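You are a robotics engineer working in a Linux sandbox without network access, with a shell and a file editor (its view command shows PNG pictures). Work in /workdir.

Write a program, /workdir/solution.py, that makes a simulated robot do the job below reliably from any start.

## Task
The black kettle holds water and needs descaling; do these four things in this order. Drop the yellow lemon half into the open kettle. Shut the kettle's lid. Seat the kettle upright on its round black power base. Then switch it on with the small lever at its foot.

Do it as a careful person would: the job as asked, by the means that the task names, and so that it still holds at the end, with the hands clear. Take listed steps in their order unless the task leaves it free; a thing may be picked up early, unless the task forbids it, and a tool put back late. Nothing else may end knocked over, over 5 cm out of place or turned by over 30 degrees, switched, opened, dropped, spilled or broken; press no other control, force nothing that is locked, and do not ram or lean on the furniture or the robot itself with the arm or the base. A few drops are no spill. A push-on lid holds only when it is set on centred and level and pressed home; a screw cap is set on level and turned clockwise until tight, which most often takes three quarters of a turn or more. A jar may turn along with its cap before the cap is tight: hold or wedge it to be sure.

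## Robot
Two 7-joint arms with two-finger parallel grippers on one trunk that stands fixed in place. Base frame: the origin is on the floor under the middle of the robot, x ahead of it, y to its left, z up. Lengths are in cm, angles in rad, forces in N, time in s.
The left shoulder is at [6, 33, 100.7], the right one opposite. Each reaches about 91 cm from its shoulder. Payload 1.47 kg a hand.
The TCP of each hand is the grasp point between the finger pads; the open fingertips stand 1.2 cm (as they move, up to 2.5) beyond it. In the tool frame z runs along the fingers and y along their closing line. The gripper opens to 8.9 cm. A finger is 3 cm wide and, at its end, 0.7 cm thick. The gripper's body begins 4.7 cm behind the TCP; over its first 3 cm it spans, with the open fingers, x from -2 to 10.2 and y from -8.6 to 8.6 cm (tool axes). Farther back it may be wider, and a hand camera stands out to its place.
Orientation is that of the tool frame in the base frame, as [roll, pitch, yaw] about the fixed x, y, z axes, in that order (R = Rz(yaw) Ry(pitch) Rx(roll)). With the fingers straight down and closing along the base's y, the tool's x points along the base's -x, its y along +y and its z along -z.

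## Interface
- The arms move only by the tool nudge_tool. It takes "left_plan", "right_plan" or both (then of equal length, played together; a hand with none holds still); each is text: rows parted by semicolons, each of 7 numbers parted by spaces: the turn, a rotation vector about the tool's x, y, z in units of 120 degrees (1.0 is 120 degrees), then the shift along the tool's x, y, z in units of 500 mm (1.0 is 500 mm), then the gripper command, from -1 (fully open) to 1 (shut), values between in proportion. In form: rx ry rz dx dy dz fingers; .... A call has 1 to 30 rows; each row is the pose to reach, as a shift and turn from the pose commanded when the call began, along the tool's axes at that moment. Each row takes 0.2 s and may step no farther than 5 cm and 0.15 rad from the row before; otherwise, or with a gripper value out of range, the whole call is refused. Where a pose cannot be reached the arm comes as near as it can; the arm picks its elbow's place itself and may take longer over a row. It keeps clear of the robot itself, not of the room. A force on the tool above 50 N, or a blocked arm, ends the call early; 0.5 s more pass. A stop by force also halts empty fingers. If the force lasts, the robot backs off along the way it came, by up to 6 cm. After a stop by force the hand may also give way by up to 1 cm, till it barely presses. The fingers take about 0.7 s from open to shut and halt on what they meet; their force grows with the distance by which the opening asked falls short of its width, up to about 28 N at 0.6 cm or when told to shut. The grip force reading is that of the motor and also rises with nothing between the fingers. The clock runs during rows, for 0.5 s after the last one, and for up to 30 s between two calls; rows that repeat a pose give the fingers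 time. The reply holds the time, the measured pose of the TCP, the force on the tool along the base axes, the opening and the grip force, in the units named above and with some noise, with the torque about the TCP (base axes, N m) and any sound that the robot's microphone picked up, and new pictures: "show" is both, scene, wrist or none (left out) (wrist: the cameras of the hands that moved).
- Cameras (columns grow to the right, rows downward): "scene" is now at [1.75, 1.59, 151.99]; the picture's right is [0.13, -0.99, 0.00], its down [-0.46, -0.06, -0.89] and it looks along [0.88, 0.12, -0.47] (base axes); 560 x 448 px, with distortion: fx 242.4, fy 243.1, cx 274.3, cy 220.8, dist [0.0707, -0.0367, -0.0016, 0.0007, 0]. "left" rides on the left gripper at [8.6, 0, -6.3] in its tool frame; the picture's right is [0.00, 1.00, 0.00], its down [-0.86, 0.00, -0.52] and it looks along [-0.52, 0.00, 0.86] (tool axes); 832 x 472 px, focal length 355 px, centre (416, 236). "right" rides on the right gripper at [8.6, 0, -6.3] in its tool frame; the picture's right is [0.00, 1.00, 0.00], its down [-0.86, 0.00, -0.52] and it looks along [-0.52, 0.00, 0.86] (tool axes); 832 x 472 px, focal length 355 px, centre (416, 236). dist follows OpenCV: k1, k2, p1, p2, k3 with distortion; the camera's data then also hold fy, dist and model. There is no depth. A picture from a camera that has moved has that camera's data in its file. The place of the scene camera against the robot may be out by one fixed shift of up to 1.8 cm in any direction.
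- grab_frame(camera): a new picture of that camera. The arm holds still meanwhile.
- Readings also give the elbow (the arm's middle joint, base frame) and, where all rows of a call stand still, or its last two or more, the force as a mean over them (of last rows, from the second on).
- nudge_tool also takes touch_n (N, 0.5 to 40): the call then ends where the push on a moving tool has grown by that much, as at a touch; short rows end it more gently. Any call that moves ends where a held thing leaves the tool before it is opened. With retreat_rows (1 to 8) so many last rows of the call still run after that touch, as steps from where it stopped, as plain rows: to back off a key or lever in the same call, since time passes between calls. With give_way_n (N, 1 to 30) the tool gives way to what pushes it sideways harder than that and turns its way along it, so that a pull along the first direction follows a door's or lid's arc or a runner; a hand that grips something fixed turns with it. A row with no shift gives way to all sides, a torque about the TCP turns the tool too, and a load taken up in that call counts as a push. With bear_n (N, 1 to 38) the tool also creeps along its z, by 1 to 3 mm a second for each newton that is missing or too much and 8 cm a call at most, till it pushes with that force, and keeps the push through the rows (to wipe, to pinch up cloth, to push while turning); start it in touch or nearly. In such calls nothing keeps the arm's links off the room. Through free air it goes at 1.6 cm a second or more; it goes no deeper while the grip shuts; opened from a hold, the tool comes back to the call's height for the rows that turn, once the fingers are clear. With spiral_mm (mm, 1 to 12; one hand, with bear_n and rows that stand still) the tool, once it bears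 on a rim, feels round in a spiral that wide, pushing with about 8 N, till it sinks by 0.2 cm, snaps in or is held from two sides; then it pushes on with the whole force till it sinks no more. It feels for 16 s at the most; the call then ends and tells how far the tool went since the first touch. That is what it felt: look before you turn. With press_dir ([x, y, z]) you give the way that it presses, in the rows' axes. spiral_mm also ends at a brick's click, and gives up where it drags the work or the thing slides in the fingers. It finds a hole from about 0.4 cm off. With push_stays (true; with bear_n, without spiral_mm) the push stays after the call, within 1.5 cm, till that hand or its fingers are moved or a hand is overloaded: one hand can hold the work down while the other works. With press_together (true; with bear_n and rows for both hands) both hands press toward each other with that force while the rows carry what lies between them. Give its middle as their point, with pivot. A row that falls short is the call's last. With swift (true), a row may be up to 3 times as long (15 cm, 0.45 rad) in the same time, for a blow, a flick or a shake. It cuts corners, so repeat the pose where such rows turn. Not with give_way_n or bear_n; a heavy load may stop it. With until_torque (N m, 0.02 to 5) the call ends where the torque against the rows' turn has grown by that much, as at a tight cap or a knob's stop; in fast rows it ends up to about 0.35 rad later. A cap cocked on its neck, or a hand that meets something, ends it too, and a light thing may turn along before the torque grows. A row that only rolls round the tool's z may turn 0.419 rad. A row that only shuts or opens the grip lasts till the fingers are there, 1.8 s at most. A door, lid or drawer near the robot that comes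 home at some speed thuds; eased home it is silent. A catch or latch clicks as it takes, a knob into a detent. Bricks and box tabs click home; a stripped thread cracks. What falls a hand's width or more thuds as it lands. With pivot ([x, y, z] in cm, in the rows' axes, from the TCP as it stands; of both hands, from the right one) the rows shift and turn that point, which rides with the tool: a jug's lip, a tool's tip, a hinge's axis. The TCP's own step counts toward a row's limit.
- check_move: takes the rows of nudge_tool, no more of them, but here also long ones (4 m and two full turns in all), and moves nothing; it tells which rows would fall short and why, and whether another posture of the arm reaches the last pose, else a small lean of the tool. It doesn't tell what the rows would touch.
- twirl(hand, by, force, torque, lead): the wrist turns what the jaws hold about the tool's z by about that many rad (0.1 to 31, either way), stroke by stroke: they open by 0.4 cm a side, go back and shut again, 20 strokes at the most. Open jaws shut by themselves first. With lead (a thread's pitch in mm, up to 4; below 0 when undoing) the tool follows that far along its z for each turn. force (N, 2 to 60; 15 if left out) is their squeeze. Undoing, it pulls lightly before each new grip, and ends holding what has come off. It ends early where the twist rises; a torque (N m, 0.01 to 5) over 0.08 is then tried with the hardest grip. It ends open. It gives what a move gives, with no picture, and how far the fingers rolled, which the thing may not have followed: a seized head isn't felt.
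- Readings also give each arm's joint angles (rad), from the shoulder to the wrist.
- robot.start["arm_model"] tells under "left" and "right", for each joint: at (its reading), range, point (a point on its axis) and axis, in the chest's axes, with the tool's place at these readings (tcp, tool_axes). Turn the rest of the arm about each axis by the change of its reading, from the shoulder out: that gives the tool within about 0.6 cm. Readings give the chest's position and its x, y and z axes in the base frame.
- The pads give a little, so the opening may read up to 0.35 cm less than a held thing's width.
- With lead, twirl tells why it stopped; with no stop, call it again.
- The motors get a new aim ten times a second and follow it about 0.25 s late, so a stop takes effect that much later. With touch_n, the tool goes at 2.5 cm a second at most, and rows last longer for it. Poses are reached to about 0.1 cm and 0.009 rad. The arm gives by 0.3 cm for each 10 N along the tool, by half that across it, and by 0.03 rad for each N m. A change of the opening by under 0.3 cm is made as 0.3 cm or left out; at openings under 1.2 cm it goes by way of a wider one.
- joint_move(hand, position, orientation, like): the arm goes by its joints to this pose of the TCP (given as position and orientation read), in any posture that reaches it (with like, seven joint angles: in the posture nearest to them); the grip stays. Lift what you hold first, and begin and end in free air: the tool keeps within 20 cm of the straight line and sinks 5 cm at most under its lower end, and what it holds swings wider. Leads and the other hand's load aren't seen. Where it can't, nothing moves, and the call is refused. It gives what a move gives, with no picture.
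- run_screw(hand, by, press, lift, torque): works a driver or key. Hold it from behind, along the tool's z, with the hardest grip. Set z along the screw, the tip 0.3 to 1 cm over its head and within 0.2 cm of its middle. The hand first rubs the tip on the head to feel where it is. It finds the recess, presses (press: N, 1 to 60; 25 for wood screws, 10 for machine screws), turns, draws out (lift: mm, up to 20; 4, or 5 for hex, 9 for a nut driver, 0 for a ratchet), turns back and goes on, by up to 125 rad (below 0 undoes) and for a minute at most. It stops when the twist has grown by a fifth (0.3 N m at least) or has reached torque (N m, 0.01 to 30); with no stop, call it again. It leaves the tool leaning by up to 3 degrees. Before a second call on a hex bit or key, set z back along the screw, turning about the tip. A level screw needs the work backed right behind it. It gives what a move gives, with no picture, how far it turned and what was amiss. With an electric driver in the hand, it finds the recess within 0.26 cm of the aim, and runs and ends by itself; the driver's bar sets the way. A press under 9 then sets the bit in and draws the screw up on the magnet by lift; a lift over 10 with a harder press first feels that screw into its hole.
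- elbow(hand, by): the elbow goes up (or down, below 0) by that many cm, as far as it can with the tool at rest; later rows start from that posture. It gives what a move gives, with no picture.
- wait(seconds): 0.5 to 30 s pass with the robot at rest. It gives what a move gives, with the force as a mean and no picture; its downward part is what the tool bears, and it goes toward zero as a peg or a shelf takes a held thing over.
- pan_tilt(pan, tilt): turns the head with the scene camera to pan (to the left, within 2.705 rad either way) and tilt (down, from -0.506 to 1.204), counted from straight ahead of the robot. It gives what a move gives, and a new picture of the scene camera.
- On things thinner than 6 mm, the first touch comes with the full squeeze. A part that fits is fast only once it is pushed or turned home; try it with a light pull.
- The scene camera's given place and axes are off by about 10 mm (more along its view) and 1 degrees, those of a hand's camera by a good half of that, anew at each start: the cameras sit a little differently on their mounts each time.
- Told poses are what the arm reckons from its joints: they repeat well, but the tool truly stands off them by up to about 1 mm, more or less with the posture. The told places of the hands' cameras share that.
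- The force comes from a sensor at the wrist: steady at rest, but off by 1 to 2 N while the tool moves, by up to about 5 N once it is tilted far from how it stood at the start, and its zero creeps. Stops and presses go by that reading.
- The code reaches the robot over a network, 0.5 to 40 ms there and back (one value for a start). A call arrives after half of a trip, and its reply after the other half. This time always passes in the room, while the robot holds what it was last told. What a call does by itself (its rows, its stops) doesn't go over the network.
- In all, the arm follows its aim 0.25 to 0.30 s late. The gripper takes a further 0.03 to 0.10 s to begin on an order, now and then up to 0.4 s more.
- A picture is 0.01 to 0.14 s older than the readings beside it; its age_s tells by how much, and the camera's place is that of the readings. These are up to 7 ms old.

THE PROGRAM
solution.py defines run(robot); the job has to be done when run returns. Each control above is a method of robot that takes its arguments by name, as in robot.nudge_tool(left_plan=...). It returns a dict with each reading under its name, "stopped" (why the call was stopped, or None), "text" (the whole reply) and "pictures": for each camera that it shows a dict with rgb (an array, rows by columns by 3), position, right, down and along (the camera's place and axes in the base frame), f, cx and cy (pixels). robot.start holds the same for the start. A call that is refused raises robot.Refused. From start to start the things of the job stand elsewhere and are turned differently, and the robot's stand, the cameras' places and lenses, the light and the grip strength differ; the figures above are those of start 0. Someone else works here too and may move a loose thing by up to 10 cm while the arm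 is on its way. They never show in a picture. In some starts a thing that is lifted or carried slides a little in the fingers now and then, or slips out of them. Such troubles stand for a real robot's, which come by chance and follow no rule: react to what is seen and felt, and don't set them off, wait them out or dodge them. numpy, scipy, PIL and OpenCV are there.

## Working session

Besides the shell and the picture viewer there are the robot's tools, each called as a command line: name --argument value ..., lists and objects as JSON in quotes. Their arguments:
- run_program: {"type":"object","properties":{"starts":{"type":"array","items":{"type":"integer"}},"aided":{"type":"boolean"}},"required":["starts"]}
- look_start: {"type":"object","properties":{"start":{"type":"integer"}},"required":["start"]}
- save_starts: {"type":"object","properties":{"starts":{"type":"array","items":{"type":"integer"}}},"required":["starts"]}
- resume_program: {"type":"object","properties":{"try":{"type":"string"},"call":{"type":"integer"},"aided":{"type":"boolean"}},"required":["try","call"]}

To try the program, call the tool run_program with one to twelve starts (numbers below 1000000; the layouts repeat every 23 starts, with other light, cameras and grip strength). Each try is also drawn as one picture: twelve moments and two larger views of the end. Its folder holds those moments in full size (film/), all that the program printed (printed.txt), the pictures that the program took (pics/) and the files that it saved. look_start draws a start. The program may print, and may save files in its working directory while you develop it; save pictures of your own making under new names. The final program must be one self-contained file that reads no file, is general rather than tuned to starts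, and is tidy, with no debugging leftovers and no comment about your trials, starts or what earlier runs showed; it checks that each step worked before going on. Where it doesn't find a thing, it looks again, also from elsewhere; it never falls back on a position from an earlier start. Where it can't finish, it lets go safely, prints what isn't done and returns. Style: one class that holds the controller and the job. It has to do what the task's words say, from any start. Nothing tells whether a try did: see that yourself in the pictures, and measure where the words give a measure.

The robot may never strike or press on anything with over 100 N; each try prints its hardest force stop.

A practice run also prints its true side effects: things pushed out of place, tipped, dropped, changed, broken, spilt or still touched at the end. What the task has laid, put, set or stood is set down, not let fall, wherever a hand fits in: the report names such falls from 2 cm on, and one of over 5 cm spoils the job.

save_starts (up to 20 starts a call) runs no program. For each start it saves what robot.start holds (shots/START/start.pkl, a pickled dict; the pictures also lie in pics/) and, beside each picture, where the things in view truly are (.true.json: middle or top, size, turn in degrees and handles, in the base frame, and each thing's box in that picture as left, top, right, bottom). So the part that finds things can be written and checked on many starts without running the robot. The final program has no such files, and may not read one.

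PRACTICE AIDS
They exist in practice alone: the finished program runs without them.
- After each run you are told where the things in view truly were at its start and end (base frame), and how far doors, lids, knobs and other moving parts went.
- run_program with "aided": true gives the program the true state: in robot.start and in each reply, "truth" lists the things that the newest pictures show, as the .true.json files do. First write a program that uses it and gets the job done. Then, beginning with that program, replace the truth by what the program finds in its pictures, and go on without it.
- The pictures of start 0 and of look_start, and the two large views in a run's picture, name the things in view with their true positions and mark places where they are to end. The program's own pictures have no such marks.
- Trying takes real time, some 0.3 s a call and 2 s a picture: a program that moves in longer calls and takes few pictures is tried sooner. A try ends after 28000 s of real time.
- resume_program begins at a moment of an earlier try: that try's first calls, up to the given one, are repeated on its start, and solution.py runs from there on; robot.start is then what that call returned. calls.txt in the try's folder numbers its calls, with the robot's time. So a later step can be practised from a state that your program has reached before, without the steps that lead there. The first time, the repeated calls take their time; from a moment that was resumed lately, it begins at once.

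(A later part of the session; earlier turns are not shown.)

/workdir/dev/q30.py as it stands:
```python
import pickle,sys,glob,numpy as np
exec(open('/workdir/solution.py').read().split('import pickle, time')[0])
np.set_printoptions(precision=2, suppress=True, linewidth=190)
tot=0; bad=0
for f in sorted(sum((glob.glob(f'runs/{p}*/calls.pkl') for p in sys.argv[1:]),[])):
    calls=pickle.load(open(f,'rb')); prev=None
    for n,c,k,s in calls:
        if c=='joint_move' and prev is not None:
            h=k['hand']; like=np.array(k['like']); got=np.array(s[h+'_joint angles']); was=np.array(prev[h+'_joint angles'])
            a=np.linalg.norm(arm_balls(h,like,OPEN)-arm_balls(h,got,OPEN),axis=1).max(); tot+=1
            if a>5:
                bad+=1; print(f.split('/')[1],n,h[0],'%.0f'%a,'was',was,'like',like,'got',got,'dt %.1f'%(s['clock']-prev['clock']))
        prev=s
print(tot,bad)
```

run_program --starts '[274,263,267,41,61,99,34,148,95,18,101,118]' --aided true

```text
start 274: the program ran to its end; ended at 335 s after 257 calls; force stops 0; side effects: none; picture: runs/046_start274/film.png
truly, at the start (base frame, cm): lemon half middle [42.2, 80.5, 93.0], turned 140.0 degrees; kettle middle [53.8, 32.0, 100.8], turned 70.0 degrees; kettle lid middle [54.5, 34.1, 116.6], turned to 81.8 degrees (shut 0.0, open 82.0); kettle base top [64.8, 76.1, 92.7], turned -19.0 degrees
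truly, at the end (base frame, cm): kettle middle [61.8, 74.6, 102.4], turned -156.0 degrees; kettle lid middle [64.4, 75.7, 112.5], turned to -0.0 degrees (shut 0.0, open 82.0); kettle switch middle [55.8, 82.4, 93.9], turned to 14.0 degrees (shut 0.0, open 14.0); sponge middle [15.4, 69.2, 92.6]; used highball glass middle [35.3, 84.9, 98.5], turned -135.0 degrees
truly, parts that move: kettle lid turns from 0 (shut) to 82 (open) degrees: 81.8 at the start, -0 to 81.8 on the way, -0 at the end; kettle switch turns from 0 (shut) to 14 (open) degrees: 0 at the start, 0 to 14 on the way, 14 at the end; top sink unit drawer slides from 0 (shut) to 475 (open) mm: 0 at the start, 0 to 0 on the way, 0 at the end; second sink unit drawer slides from 0 (shut) to 475 (open) mm: 0 at the start, 0 to 0 on the way, 0 at the end; tap spout turns from 0 (shut) to 60 (open) degrees: 0 at the start, 0 to 0 on the way, 0 at the end; tap lever turns from 0 (shut) to 40 (open) degrees: -0 at the start, -0 to -0 on the way, -0 at the end
Done.

start 263: the program ran to its end; ended at 1574 s after 1284 calls; force stops 0; side effects: none; picture: runs/046_start263/film.png
truly, at the start (base frame, cm): lemon half middle [93.7, 21.4, 93.0], turned -3.0 degrees; kettle middle [64.5, 8.5, 100.8], turned -137.0 degrees; kettle lid middle [63.0, 7.0, 116.6], turned to 81.8 degrees (shut 0.0, open 82.0); kettle base top [90.2, -20.8, 92.7], turned 60.0 degrees; kettle switch middle [56.2, 13.9, 93.2], turned to 0.0 degrees (shut 0.0, open 14.0)
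truly, at the end (base frame, cm): kettle middle [89.5, -23.7, 102.8], turned -116.0 degrees; kettle lid middle [90.7, -20.8, 112.8], turned to -0.0 degrees (shut 0.0, open 82.0); kettle switch middle [79.8, -22.0, 95.0], turned to 0.0 degrees (shut 0.0, open 14.0)
truly, parts that move: kettle lid turns from 0 (shut) to 82 (open) degrees: 81.8 at the start, -0 to 81.9 on the way, -0 at the end; kettle switch turns from 0 (shut) to 14 (open) degrees: 0 at the start, 0 to 0 on the way, 0 at the end; top sink unit drawer slides from 0 (shut) to 475 (open) mm: 0 at the start, 0 to 0 on the way, 0 at the end; second sink unit drawer slides from 0 (shut) to 475 (open) mm: 0 at the start, 0 to 0 on the way, 0 at the end
Setback: stopped in row 6 (right hand): the force on the tool changed by as much as was asked; the commanded pose now lies on the row's line, as far along as the tool got.
Not done: switch the kettle on

start 267: the program ran to its end; ended at 286 s after 205 calls; force stops 0; side effects: none; picture: runs/046_start267/film.png
truly, at the start (base frame, cm): lemon half middle [66.3, 10.2, 93.0], turned -175.0 degrees; kettle middle [69.2, -9.0, 100.8], turned -14.0 degrees; kettle lid middle [71.4, -9.5, 116.6], turned to 81.8 degrees (shut 0.0, open 82.0); kettle base top [84.5, 17.4, 92.7], turned 139.0 degrees; kettle switch middle [69.3, -18.9, 93.2], turned to 0.0 degrees (shut 0.0, open 14.0)
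truly, at the end (base frame, cm): kettle middle [83.1, 14.4, 102.4], turned -112.0 degrees; kettle lid middle [84.2, 17.0, 112.5], turned to -0.0 degrees (shut 0.0, open 82.0); kettle switch middle [73.4, 15.7, 93.9], turned to 14.0 degrees (shut 0.0, open 14.0); sponge middle [59.8, 43.0, 92.6]
truly, parts that move: kettle lid turns from 0 (shut) to 82 (open) degrees: 81.8 at the start, -0 to 81.9 on the way, -0 at the end; kettle switch turns from 0 (shut) to 14 (open) degrees: 0 at the start, 0 to 14 on the way, 14 at the end; top sink unit drawer slides from 0 (shut) to 475 (open) mm: 0 at the start, 0 to 0 on the way, 0 at the end; second sink unit drawer slides from 0 (shut) to 475 (open) mm: 0 at the start, 0 to 0 on the way, 0 at the end; third sink unit drawer slides from 0 (shut) to 475 (open) mm: 0 at the start, 0 to 0 on the way, 0 at the end
Done.

start 41: the program ran to its end; ended at 252 s after 188 calls; force stops 0; side effects: none; picture: runs/046_start41/film.png
truly, at the start (base frame, cm): lemon half middle [51.3, 25.2, 93.0], turned -68.0 degrees; kettle middle [85.9, -18.0, 100.8], turned -173.0 degrees; kettle lid middle [83.7, -18.4, 116.6], turned to 81.8 degrees (shut 0.0, open 82.0); kettle base top [88.9, 14.3, 92.7], turned -113.0 degrees; kettle switch middle [82.3, -8.8, 93.2], turned to 0.0 degrees (shut 0.0, open 14.0)
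truly, at the end (base frame, cm): kettle middle [86.1, 12.7, 102.4], turned -147.0 degrees; kettle lid middle [88.5, 14.1, 112.5], turned to -0.0 degrees (shut 0.0, open 82.0); kettle switch middle [79.0, 19.5, 93.9], turned to 14.0 degrees (shut 0.0, open 14.0); sponge middle [59.8, 38.0, 92.6]
truly, parts that move: kettle lid turns from 0 (shut) to 82 (open) degrees: 81.8 at the start, -0 to 81.9 on the way, -0 at the end; kettle switch turns from 0 (shut) to 14 (open) degrees: 0 at the start, 0 to 14 on the way, 14 at the end; top sink unit drawer slides from 0 (shut) to 475 (open) mm: 0 at the start, 0 to 0 on the way, 0 at the end; second sink unit drawer slides from 0 (shut) to 475 (open) mm: 0 at the start, 0 to 0 on the way, 0 at the end
Done.

start 61: the program ran to its end; ended at 5 s after 4 calls; force stops 0; side effects: none; picture: runs/046_start61/film.png
truly, at the start (base frame, cm): lemon half middle [39.6, -33.2, 93.0], turned -78.0 degrees; kettle middle [42.5, -64.3, 100.8], turned 52.0 degrees; kettle lid middle [43.7, -62.6, 116.6], turned to 81.8 degrees (shut 0.0, open 82.0); kettle base top [75.8, -65.2, 92.7], turned -141.0 degrees; kettle switch middle [51.5, -68.4, 93.2], turned to 0.0 degrees (shut 0.0, open 14.0)
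truly, at the end (base frame, cm): lemon half middle [39.6, -33.2, 93.0], turned -78.0 degrees; kettle middle [42.5, -64.3, 100.8], turned 52.0 degrees; kettle lid middle [43.7, -62.6, 116.6], turned to 81.8 degrees (shut 0.0, open 82.0); kettle base top [75.8, -65.2, 92.7], turned -141.0 degrees; kettle switch middle [51.5, -68.4, 93.2], turned to 0.0 degrees (shut 0.0, open 14.0)
truly, parts that move: kettle lid turns from 0 (shut) to 82 (open) degrees: 81.8 at the start, 81.8 to 81.8 on the way, 81.8 at the end; kettle switch turns from 0 (shut) to 14 (open) degrees: 0 at the start, 0 to 0 on the way, 0 at the end
Setback: the right arm finds no way.
Setback: the right arm finds no way.
Setback: the right arm finds no way.
Setback: the right arm finds no way.
Setback: the right arm finds no way.
Setback: the right arm finds no way.
Setback: the right arm finds no way.
Setback: the right arm finds no way.
Setback: the right arm finds no way.
Setback: the right arm finds no way.
Setback: the right arm finds no way.
Setback: the right arm finds no way.
Setback: the right arm finds no way.
Setback: the right arm finds no way.
Setback: the right arm finds no way.
Setback: the right arm finds no way.
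Setback: the right arm finds no way.
Setback: the right arm finds no way.
Setback: the right arm finds no way.
Setback: the right arm finds no way.
Setback: the right arm finds no way.
Not done: drop the lemon into the kettle; shut the lid; seat the kettle on its base; switch the kettle on

start 99: the program ran to its end; ended at 265 s after 192 calls; force stops 0; side effects: none; picture: runs/046_start99/film.png
truly, at the start (base frame, cm): lemon half middle [79.1, 23.7, 93.0], turned 87.0 degrees; kettle middle [80.9, -17.7, 100.8], turned 8.0 degrees; kettle lid middle [83.0, -17.3, 116.6], turned to 81.8 degrees (shut 0.0, open 82.0); kettle base top [70.1, 5.5, 92.7], turned 166.0 degrees; kettle switch middle [84.6, -26.9, 93.2], turned to 0.0 degrees (shut 0.0, open 14.0)
truly, at the end (base frame, cm): kettle middle [67.7, 7.7, 102.4], turned 137.0 degrees; kettle lid middle [69.7, 5.7, 112.5], turned to -0.0 degrees (shut 0.0, open 82.0); kettle switch middle [72.4, 16.3, 93.9], turned to 14.0 degrees (shut 0.0, open 14.0); sponge middle [59.8, 38.0, 92.6]
truly, parts that move: kettle lid turns from 0 (shut) to 82 (open) degrees: 81.8 at the start, -0 to 81.8 on the way, -0 at the end; kettle switch turns from 0 (shut) to 14 (open) degrees: 0 at the start, 0 to 14 on the way, 14 at the end; top sink unit drawer slides from 0 (shut) to 475 (open) mm: 0 at the start, 0 to 0 on the way, 0 at the end; second sink unit drawer slides from 0 (shut) to 475 (open) mm: 0 at the start, 0 to 0 on the way, 0 at the end
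Done.

start 34: the program ran to its end; ended at 222 s after 164 calls; force stops 0; side effects: none; picture: runs/046_start34/film.png
truly, at the start (base frame, cm): lemon half middle [69.4, 8.3, 93.0], turned 90.0 degrees; kettle middle [59.3, -10.3, 100.8], turned 96.0 degrees; kettle lid middle [59.0, -8.1, 116.6], turned to 81.8 degrees (shut 0.0, open 82.0); kettle switch middle [68.6, -6.9, 93.2], turned to 0.0 degrees (shut 0.0, open 14.0)
truly, at the end (base frame, cm): kettle middle [78.0, -11.2, 102.4], turned 158.0 degrees; kettle lid middle [80.6, -12.3, 112.5], turned to -0.0 degrees (shut 0.0, open 82.0); kettle switch middle [79.5, -1.5, 93.8], turned to 14.0 degrees (shut 0.0, open 14.0); sponge middle [64.8, 38.0, 92.6]
truly, parts that move: kettle lid turns from 0 (shut) to 82 (open) degrees: 81.8 at the start, -0 to 81.8 on the way, -0 at the end; kettle switch turns from 0 (shut) to 14 (open) degrees: 0 at the start, 0 to 14 on the way, 14 at the end; top sink unit drawer slides from 0 (shut) to 475 (open) mm: 0 at the start, 0 to 0 on the way, 0 at the end; second sink unit drawer slides from 0 (shut) to 475 (open) mm: 0 at the start, 0 to 0 on the way, 0 at the end; third sink unit drawer slides from 0 (shut) to 475 (open) mm: 0 at the start, 0 to 0 on the way, 0 at the end
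Done.

start 148: the program ran to its end; ended at 364 s after 283 calls; force stops 0; side effects: none; picture: runs/046_start148/film.png
truly, at the start (base frame, cm): lemon half middle [93.7, 21.4, 93.0], turned -3.0 degrees; kettle middle [64.5, 8.5, 100.8], turned -137.0 degrees; kettle lid middle [63.0, 7.0, 116.6], turned to 81.8 degrees (shut 0.0, open 82.0); kettle base top [90.2, -20.8, 92.7], turned 60.0 degrees; kettle switch middle [56.2, 13.9, 93.2], turned to 0.0 degrees (shut 0.0, open 14.0)
truly, at the end (base frame, cm): kettle middle [88.8, -23.0, 102.4], turned -117.0 degrees; kettle lid middle [90.1, -20.6, 112.5], turned to -0.0 degrees (shut 0.0, open 82.0); kettle switch middle [79.2, -20.7, 93.9], turned to 14.0 degrees (shut 0.0, open 14.0)
truly, parts that move: kettle lid turns from 0 (shut) to 82 (open) degrees: 81.8 at the start, -0 to 82 on the way, -0 at the end; kettle switch turns from 0 (shut) to 14 (open) degrees: 0 at the start, 0 to 14 on the way, 14 at the end; top sink unit drawer slides from 0 (shut) to 475 (open) mm: 0 at the start, 0 to 0 on the way, 0 at the end; second sink unit drawer slides from 0 (shut) to 475 (open) mm: 0 at the start, 0 to 0 on the way, 0 at the end
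Done.

start 95: the program ran to its end; ended at 323 s after 218 calls; force stops 0; side effects: none; picture: runs/046_start95/film.png
truly, at the start (base frame, cm): lemon half middle [57.0, 22.1, 93.0], turned 32.0 degrees; kettle middle [60.7, 3.6, 100.8], turned 82.0 degrees; kettle lid middle [60.9, 5.7, 116.6], turned to 81.8 degrees (shut 0.0, open 82.0); kettle base top [87.7, 13.5, 92.7], turned 173.0 degrees; kettle switch middle [70.6, 4.6, 93.2], turned to 0.0 degrees (shut 0.0, open 14.0)
truly, at the end (base frame, cm): kettle middle [85.2, 12.1, 102.4], turned -154.0 degrees; kettle lid middle [87.7, 13.3, 112.5], turned to -0.0 degrees (shut 0.0, open 82.0); kettle switch middle [78.9, 19.6, 93.9], turned to 14.0 degrees (shut 0.0, open 14.0); sponge middle [59.8, 38.0, 92.6]
truly, parts that move: kettle lid turns from 0 (shut) to 82 (open) degrees: 81.8 at the start, -0 to 82 on the way, -0 at the end; kettle switch turns from 0 (shut) to 14 (open) degrees: 0 at the start, 0 to 14 on the way, 14 at the end; top sink unit drawer slides from 0 (shut) to 475 (open) mm: 0 at the start, 0 to 0 on the way, 0 at the end; second sink unit drawer slides from 0 (shut) to 475 (open) mm: 0 at the start, 0 to 0 on the way, 0 at the end
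Done.

start 18: the program ran to its end; ended at 252 s after 185 calls; force stops 0; side effects: none; picture: runs/046_start18/film.png
truly, at the start (base frame, cm): lemon half middle [51.3, 25.2, 93.0], turned -68.0 degrees; kettle middle [85.9, -18.0, 100.8], turned -173.0 degrees; kettle lid middle [83.7, -18.4, 116.6], turned to 81.8 degrees (shut 0.0, open 82.0); kettle base top [88.9, 14.3, 92.7], turned -113.0 degrees; kettle switch middle [82.3, -8.8, 93.2], turned to 0.0 degrees (shut 0.0, open 14.0)
truly, at the end (base frame, cm): kettle middle [86.2, 13.0, 102.4], turned -156.0 degrees; kettle lid middle [88.7, 14.0, 112.5], turned to -0.0 degrees (shut 0.0, open 82.0); kettle switch middle [80.2, 20.8, 93.9], turned to 14.0 degrees (shut 0.0, open 14.0); sponge middle [59.8, 38.0, 92.6]
truly, parts that move: kettle lid turns from 0 (shut) to 82 (open) degrees: 81.8 at the start, -0 to 81.8 on the way, -0 at the end; kettle switch turns from 0 (shut) to 14 (open) degrees: 0 at the start, 0 to 14 on the way, 14 at the end; top sink unit drawer slides from 0 (shut) to 475 (open) mm: 0 at the start, 0 to 0 on the way, 0 at the end; second sink unit drawer slides from 0 (shut) to 475 (open) mm: 0 at the start, 0 to 0 on the way, 0 at the end
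Done.

start 101: the program ran to its end; ended at 230 s after 168 calls; force stops 0; side effects: none; picture: runs/046_start101/film.png
truly, at the start (base frame, cm): lemon half middle [56.9, 17.2, 93.0], turned -55.0 degrees; kettle middle [78.9, -19.3, 100.8], turned -66.0 degrees; kettle lid middle [79.8, -21.2, 116.6], turned to 81.8 degrees (shut 0.0, open 82.0); kettle base top [86.2, 9.0, 92.7], turned 176.0 degrees; kettle switch middle [71.0, -25.4, 93.2], turned to 0.0 degrees (shut 0.0, open 14.0)
truly, at the end (base frame, cm): kettle middle [85.7, 6.2, 102.4], turned -97.0 degrees; kettle lid middle [86.1, 8.9, 112.5], turned to -0.0 degrees (shut 0.0, open 82.0); kettle switch middle [76.0, 5.0, 93.9], turned to 14.0 degrees (shut 0.0, open 14.0); sponge middle [64.8, 33.0, 92.6]
truly, parts that move: kettle lid turns from 0 (shut) to 82 (open) degrees: 81.8 at the start, -0 to 81.8 on the way, -0 at the end; kettle switch turns from 0 (shut) to 14 (open) degrees: 0 at the start, 0 to 14 on the way, 14 at the end; top sink unit drawer slides from 0 (shut) to 475 (open) mm: 0 at the start, 0 to 0 on the way, 0 at the end; second sink unit drawer slides from 0 (shut) to 475 (open) mm: 0 at the start, 0 to 0 on the way, 0 at the end
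Done.

start 118: the program ran to its end; ended at 312 s after 216 calls; force stops 0; side effects: none; picture: runs/046_start118/film.png
truly, at the start (base frame, cm): lemon half middle [57.0, 22.1, 93.0], turned 32.0 degrees; kettle middle [60.7, 3.6, 100.8], turned 82.0 degrees; kettle lid middle [60.9, 5.7, 116.6], turned to 81.8 degrees (shut 0.0, open 82.0); kettle base top [87.7, 13.5, 92.7], turned 173.0 degrees; kettle switch middle [70.6, 4.6, 93.2], turned to 0.0 degrees (shut 0.0, open 14.0)
truly, at the end (base frame, cm): kettle middle [85.0, 12.2, 102.4], turned -152.0 degrees; kettle lid middle [87.5, 13.5, 112.5], turned to -0.0 degrees (shut 0.0, open 82.0); kettle switch middle [78.4, 19.5, 93.8], turned to 14.0 degrees (shut 0.0, open 14.0); sponge middle [59.8, 38.0, 92.6]
truly, parts that move: kettle lid turns from 0 (shut) to 82 (open) degrees: 81.8 at the start, -0 to 81.9 on the way, -0 at the end; kettle switch turns from 0 (shut) to 14 (open) degrees: 0 at the start, 0 to 14 on the way, 14 at the end; top sink unit drawer slides from 0 (shut) to 475 (open) mm: 0 at the start, 0 to 0 on the way, 0 at the end; second sink unit drawer slides from 0 (shut) to 475 (open) mm: 0 at the start, 0 to 0 on the way, 0 at the end
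Done.
```

```bash
cd /workdir && python3 dev/q30.py 046; for d in runs/046_*; do echo $d; grep -v -e ' look' -e 'Next' -e ' lid ' -e heard -e grip -e 'approach take' -e 'approach lid' -e 'approach drop' -e Done $d/trace.txt | sed 's/stopped in row//; s/: the force on the tool changed by as much as was asked; the//' | cut -c1-100; done
```

```text
046_start118 3 l 25 was [ 0.07 -0.1  -0.28  1.16  0.66  2.18 -2.04] like [-0.4  -0.34 -0.24  1.7   1.02  1.86 -1.85] got [ 1.83 -0.47 -1.78  0.91 -2.62 -1.66  1.73] dt 5.6
046_start95 3 l 21 was [-0.01 -0.12 -0.22  1.24  0.76  2.05 -1.97] like [-0.5  -0.35 -0.21  1.75  1.08  1.79 -1.82] got [-1.37  0.35  1.05  1.   -2.34 -1.65  1.61] dt 5.9
817 2
runs/046_start101
 48    60 inside True
 83   110 == approach seat_route(None,) right 2.3 [0.76 0.45 0.91 0.4  0.16 0.43]
121   168 STOP  14 (right hand) [-0.1, -1.3, -0.6] [3.7, 2.0, -7.7]
142   196 == approach lever_route left 0.5 [0.41 0.32 0.58 0.56 0.73 0.83]
155   218 STOP  21 (left hand)  [-0.2, -1.6, 0.8] [1.3, 1.8, 1.1]
160   221 lamp 190
168   230 end cpu 43
runs/046_start118
 54    76 inside True
 65    90 == approach shift_routehandle_hold() right 2.7 [0.41 0.58 0.12 0.89 0.62 0.54]
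 95   152 STOP  12 (right hand) [5.1, 0.1, 1.4] [-0.5, 0.4, -9.0]
138   209 == approach seat_route(None,) left 0.8 [0.9  0.64 0.95 0.54 0.48 0.52]
169   258 STOP  15 (left hand)  [3.1, -0.3, -4.8] [-0.4, 0.1, -0.8]
188   282 == approach lever_route left 0.3 [0.38 0.33 0.62 0.55 0.66 0.82]
208   304 lamp 114
216   311 end cpu 59
runs/046_start148
 15    17 == approach shift_routehandle_hold() left 1.6 [0.85 0.59 0.55 0.67 0.47 0.38]
 44    70 STOP  12 (left hand)  [1.0, -1.4, -9.5] [-1.9, -2.8, 2.6]
 99   136 inside True
128   176 == approach seat_route(None,) right 1.0 [0.86 0.46 0.68 0.4  0.51 0.41]
163   225 STOP  8 (right hand)  [0.7, -0.8, -0.2] [-2.9, -2.3, -7.3]
189   255 == approach seat_route(np.float64(-1.1964517639953844),) right 2.8 [0.75 0.26 0.74 0.5  0.
234   308 STOP  12 (right hand) [0.6, -0.6, 0.2] [-4.0, 0.3, -8.3]
257   335 == approach lever_route right 0.4 [0.69 0.27 0.64 0.69 1.   0.53]
275   355 lamp 165
283   364 end cpu 56
runs/046_start18
 46    55 inside True
 57    66 == approach shift_routetow_hold() right 6.4 [0.46 0.09 0.97 0.56 0.   0.86]
108   152 == approach seat_route(None,) left 0.8 [0.97 0.33 0.55 0.5  0.2  0.73]
138   198 STOP  14 (left hand)  [-1.3, -1.6, -6.8] [-1.2, -0.3, -4.1]
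157   221 == approach lever_route left 0.4 [0.35 0.29 0.01 0.62 0.02 0.47]
177   244 lamp 119
185   252 end cpu 53
runs/046_start263
 12    13 == approach shift_routehandle_hold() left 1.6 [0.5  0.6  0.08 0.66 0.49 0.34]
 36    61 STOP  11 (left hand)  [-0.8, -0.3, -8.2] [-0.2, 1.6, -0.2]
 52    77 STOP  11 (left hand)  [-0.2, 0.1, -10.1] [0.0, 1.4, 0.0]
110   141 inside True
141   181 == approach seat_route(None,) right 1.0 [0.71 0.66 0.03 0.42 0.25 0.81]
175   232 STOP  9 (right hand)  [-0.1, -0.3, 0.1] [0.4, -1.2, -8.5]
197   257 == approach seat_route(np.float64(-1.19815551861929),) right 2.9 [0.71 0.42 0.22 0.48 0.54
242   310 STOP  10 (right hand) [-0.1, -0.2, -0.3] [-2.0, 1.0, -10.0]
271   343 == approach seat_route(np.float64(-0.0970694442859168),) right 2.9 [0.72 0.34 0.04 0.51 0.
352   436 == approach seat_route(np.float64(-2.3111216677126523),) right 4.7 [0.54 0.3  0.54 0.52 1.
397   487 STOP  7 (right hand)  [-0.1, 0.0, -0.3] [-1.7, -0.1, -6.5]
420   522 == approach seat_route(np.float64(-1.2040475261785903),) right 2.9 [0.85 0.62 0.81 0.49 0.
461   573 STOP  8 (right hand)  [0.1, -0.1, -0.2] [-1.6, 0.3, -8.4]
484   605 == approach seat_route(np.float64(-0.1068192459047197),) right 2.9 [1.   0.43 0.59 0.47 0.
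555   688 == approach seat_route(np.float64(-2.3046386420623195),) right 4.7 [1.   0.24 0.81 0.55 1.
597   736 STOP  7 (right hand)  [-0.2, 0.0, -0.2] [-0.5, -0.8, -6.0]
620   770 == approach seat_route(np.float64(-1.2044103854167902),) right 2.9 [0.93 0.43 0.7  0.49 0.
662   820 STOP  8 (right hand)  [-0.1, -0.1, 0.1] [-1.4, 0.9, -8.0]
684   846 == approach seat_route(np.float64(-0.10401461584134242),) right 3.0 [0.69 0.54 0.12 0.5  0
729   897 STOP  7 (right hand)  [0.1, -0.1, 0.6] [-0.8, -0.5, -8.0]
751   923 == approach shift_routehandle_hold() right 2.4 [0.82 0.42 0.46 0.52 0.08 0.52]
778   959 STOP  6 (right hand)  [0.1, 0.1, 0.5] [-1.1, -1.6, -3.8]
800   972 STOP  11 (right hand) [0.0, -0.2, 0.7] [0.1, -1.1, -8.2]
>>>>>>>>> Setback:  6 (right hand) commanded pose now lies on the row's line, as far along as the to
823   999 == approach seat_route(np.float64(-1.4871350847912812),) right 3.5 [0.7  0.44 0.11 0.46 0.
865  1048 STOP  9 (right hand)  [-0.4, -0.3, 0.7] [-0.6, -0.8, -8.1]
888  1074 == approach seat_route(np.float64(-0.3703232012450708),) right 3.2 [0.86 0.16 0.95 0.5  0.
912  1104 STOP  6 (right hand)  [-0.2, -0.2, 0.9] [0.6, -0.2, -8.0]
941  1149 STOP  8 (right hand)  [-0.4, -0.3, 0.6] [-2.1, 0.6, -8.0]
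964  1183 == approach shift_routehandle_hold() right 3.4 [0.66 0.6  0.55 0.56 0.   0.55]
995  1231 STOP  13 (right hand) [-0.4, 0.4, 0.9] [0.8, 0.6, -10.0]
1018  1259 == approach seat_route(None,) right 1.2 [0.79 0.47 0.45 0.44 0.28 0.13]
1058  1308 STOP  11 (right hand) [-0.3, 0.3, 1.2] [0.7, -0.4, -7.6]
1079  1331 == approach seat_route(np.float64(-1.3795162029395969),) right 3.1 [0.98 0.17 0.26 0.5  0
1113  1373 STOP  7 (right hand)  [-0.1, 0.4, 1.1] [1.3, 1.3, -11.8]
1127  1384 STOP  8 (right hand)  [-0.1, 0.4, 1.1] [0.0, 2.2, -7.7]
1151  1419 == approach seat_route(np.float64(-0.24676827623570707),) right 3.0 [0.69 0.15 0.36 0.5  
1198  1471 STOP  9 (right hand)  [-0.3, 0.2, 1.1] [-0.9, 0.6, -8.8]
1222  1499 == approach seat_route(np.float64(-2.352244859839039),) right 5.4 [0.79 0.39 0.43 0.52 1.
1267  1551 STOP  8 (right hand)  [0.1, 0.0, 0.9] [0.0, 0.3, -8.7]
>>>>>>>>> Not done: switch the kettle on
1284  1574 end cpu 208
runs/046_start267
 42    51 inside True
 53    66 == approach shift_routehandle_hold() right 9.1 [0.51 0.86 0.52 0.22 0.46 0.98]
 82   123 STOP  12 (right hand) [-2.9, 2.6, -0.7] [-1.6, -0.4, -8.2]
127   182 == approach seat_route(None,) left 1.0 [1.   0.61 0.63 0.46 0.   0.63]
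160   232 STOP  15 (left hand)  [-2.2, 0.5, -6.4] [0.4, -1.0, -0.4]
182   259 == approach lever_route left 0.2 [0.29 0.38 0.21 0.73 0.29 0.25]
198   279 lamp 178
205   285 end cpu 63
runs/046_start274
 48    61 inside True
 81   105 == approach seat_route(None,) left 2.8 [0.17 1.   0.48 0.92 0.   0.38]
120   165 STOP  12 (left hand)  [2.1, -0.7, -9.4] [-0.3, 0.4, -0.1]
128   175 STOP  12 (left hand)  [2.3, -0.3, -1.3] [-0.3, 0.3, 0.1]
143   194 == approach lever_route left 0.4 [0.38 0.51 0.22 1.   0.1  0.88]
160   212 lamp 159
167   218 == approach seat_route(np.float64(-0.1815852016141897),) left 3.2 [0.06 0.04 0.64 0.52 0.4
211   280 STOP  12 (left hand)  [2.8, -1.8, -8.4] [-0.1, 0.0, 0.2]
232   306 == approach lever_route left 0.3 [0.4  0.47 0.59 0.61 0.97 1.  ]
244   324 STOP  21 (left hand)  [1.5, -2.2, 1.6] [0.0, 0.2, 0.4]
249   328 lamp 169
257   334 end cpu 56
runs/046_start34
 50    66 inside True
 85   115 == approach seat_route(None,) right 1.2 [0.07 0.86 0.16 0.7  0.53 1.  ]
117   167 STOP  15 (right hand) [-0.6, -0.1, 0.4] [-2.1, 1.2, -12.6]
124   175 STOP  5 (right hand)  [-0.7, 0.1, 0.2] [-0.8, 1.2, -3.7]
136   190 == approach lever_route left 0.6 [0.46 0.   0.   0.51 0.75 0.48]
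155   213 lamp 175
164   222 end cpu 55
runs/046_start41
 46    54 inside True
 59    69 == approach shift_routetow_hold() right 6.2 [0.43 0.03 0.76 0.58 0.   0.89]
112   159 == approach seat_route(None,) left 0.7 [0.53 0.3  0.56 0.51 0.02 0.25]
142   200 STOP  11 (left hand)  [-0.1, -0.4, -5.6] [-0.2, 0.0, 0.4]
161   222 == approach lever_route left 0.4 [0.33 0.33 0.66 0.35 0.32 0.66]
179   242 lamp 132
188   252 end cpu 50
runs/046_start61
>>>>>>>>> Setback: the right arm finds no way.
>>>>>>>>> Setback: the right arm finds no way.
>>>>>>>>> Setback: the right arm finds no way.
>>>>>>>>> Setback: the right arm finds no way.
>>>>>>>>> Setback: the right arm finds no way.
>>>>>>>>> Setback: the right arm finds no way.
>>>>>>>>> Setback: the right arm finds no way.
>>>>>>>>> Setback: the right arm finds no way.
>>>>>>>>> Setback: the right arm finds no way.
>>>>>>>>> Setback: the right arm finds no way.
>>>>>>>>> Setback: the right arm finds no way.
>>>>>>>>> Setback: the right arm finds no way.
>>>>>>>>> Setback: the right arm finds no way.
>>>>>>>>> Setback: the right arm finds no way.
>>>>>>>>> Setback: the right arm finds no way.
>>>>>>>>> Setback: the right arm finds no way.
>>>>>>>>> Setback: the right arm finds no way.
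>>>>>>>>> Setback: the right arm finds no way.
>>>>>>>>> Setback: the right arm finds no way.
>>>>>>>>> Setback: the right arm finds no way.
>>>>>>>>> Setback: the right arm finds no way.
>>>>>>>>> Not done: drop the lemon into the kettle; shut the lid; seat the kettle on its base; switc
  4     5 end cpu 20
runs/046_start95
 56    79 inside True
 67    92 == approach shift_routehandle_hold() right 2.2 [0.09 0.41 0.37 0.89 0.6  0.45]
 98   157 STOP  12 (right hand) [-2.2, -0.9, 2.4] [-3.1, 1.5, -10.3]
141   217 == approach seat_route(None,) left 0.9 [0.79 0.75 0.42 0.54 0.18 0.76]
174   271 STOP  13 (left hand)  [-3.4, -0.5, -4.9] [-1.8, 2.4, -1.7]
193   294 == approach lever_route left 0.4 [0.4  0.33 1.   0.69 0.05 0.68]
211   316 lamp 123
218   323 end cpu 69
runs/046_start99
 48    61 inside True
 59    75 == approach shift_routerim_hold() right 14.6 [0.78 0.06 0.04 0.82 0.03 0.49]
110   160 == approach seat_route(None,) right 0.8 [0.   0.65 0.28 0.63 0.93 0.61]
148   215 STOP  15 (right hand) [-1.8, 0.1, 0.8] [-0.4, 0.3, -7.1]
168   238 == approach lever_route left 0.2 [0.31 0.29 1.   0.82 1.   0.26]
180   255 STOP  3 (left hand) c [-1.0, -0.1, 2.3] [-0.6, -0.9, 0.2]
185   258 lamp 177
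192   265 end cpu 58
```

```bash
cd /workdir; ls; wc -l src/*; cat runs/046_start61/trace.txt | head -60; cat runs/046_start61/printed.txt | head -40
```

```text
dev
pics
runs
shots
solution.py
src
src_v1
src_v2
src_v3
src_v4
src_v5
start0
  104 src/a_head.py
  155 src/b_arm.py
   66 src/c_things.py
  174 src/d_see.py
  191 src/dd_routes.py
  144 src/e0_job_core.py
  274 src/e_job_see.py
  160 src/f_job_plan.py
  301 src/g_job_steps.py
 1569 total
>>>>>>>>> Setback: the right arm finds no way.
>>>>>>>>> Setback: the right arm finds no way.
>>>>>>>>> Setback: the right arm finds no way.
>>>>>>>>> Setback: the right arm finds no way.
>>>>>>>>> Setback: the right arm finds no way.
>>>>>>>>> Setback: the right arm finds no way.
>>>>>>>>> Setback: the right arm finds no way.
>>>>>>>>> Setback: the right arm finds no way.
>>>>>>>>> Setback: the right arm finds no way.
>>>>>>>>> Setback: the right arm finds no way.
>>>>>>>>> Setback: the right arm finds no way.
>>>>>>>>> Setback: the right arm finds no way.
>>>>>>>>> Setback: the right arm finds no way.
>>>>>>>>> Setback: the right arm finds no way.
>>>>>>>>> Setback: the right arm finds no way.
>>>>>>>>> Setback: the right arm finds no way.
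>>>>>>>>> Setback: the right arm finds no way.
>>>>>>>>> Setback: the right arm finds no way.
>>>>>>>>> Setback: the right arm finds no way.
>>>>>>>>> Setback: the right arm finds no way.
>>>>>>>>> Setback: the right arm finds no way.
>>>>>>>>> Not done: drop the lemon into the kettle; shut the lid; seat the kettle on its base; switch the kettle on
  4     5 end cpu 20
Setback: the right arm finds no way.
Setback: the right arm finds no way.
Setback: the right arm finds no way.
Setback: the right arm finds no way.
Setback: the right arm finds no way.
Setback: the right arm finds no way.
Setback: the right arm finds no way.
Setback: the right arm finds no way.
Setback: the right arm finds no way.
Setback: the right arm finds no way.
Setback: the right arm finds no way.
Setback: the right arm finds no way.
Setback: the right arm finds no way.
Setback: the right arm finds no way.
Setback: the right arm finds no way.
Setback: the right arm finds no way.
Setback: the right arm finds no way.
Setback: the right arm finds no way.
Setback: the right arm finds no way.
Setback: the right arm finds no way.
Setback: the right arm finds no way.
Not done: drop the lemon into the kettle; shut the lid; seat the kettle on its base; switch the kettle on
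```

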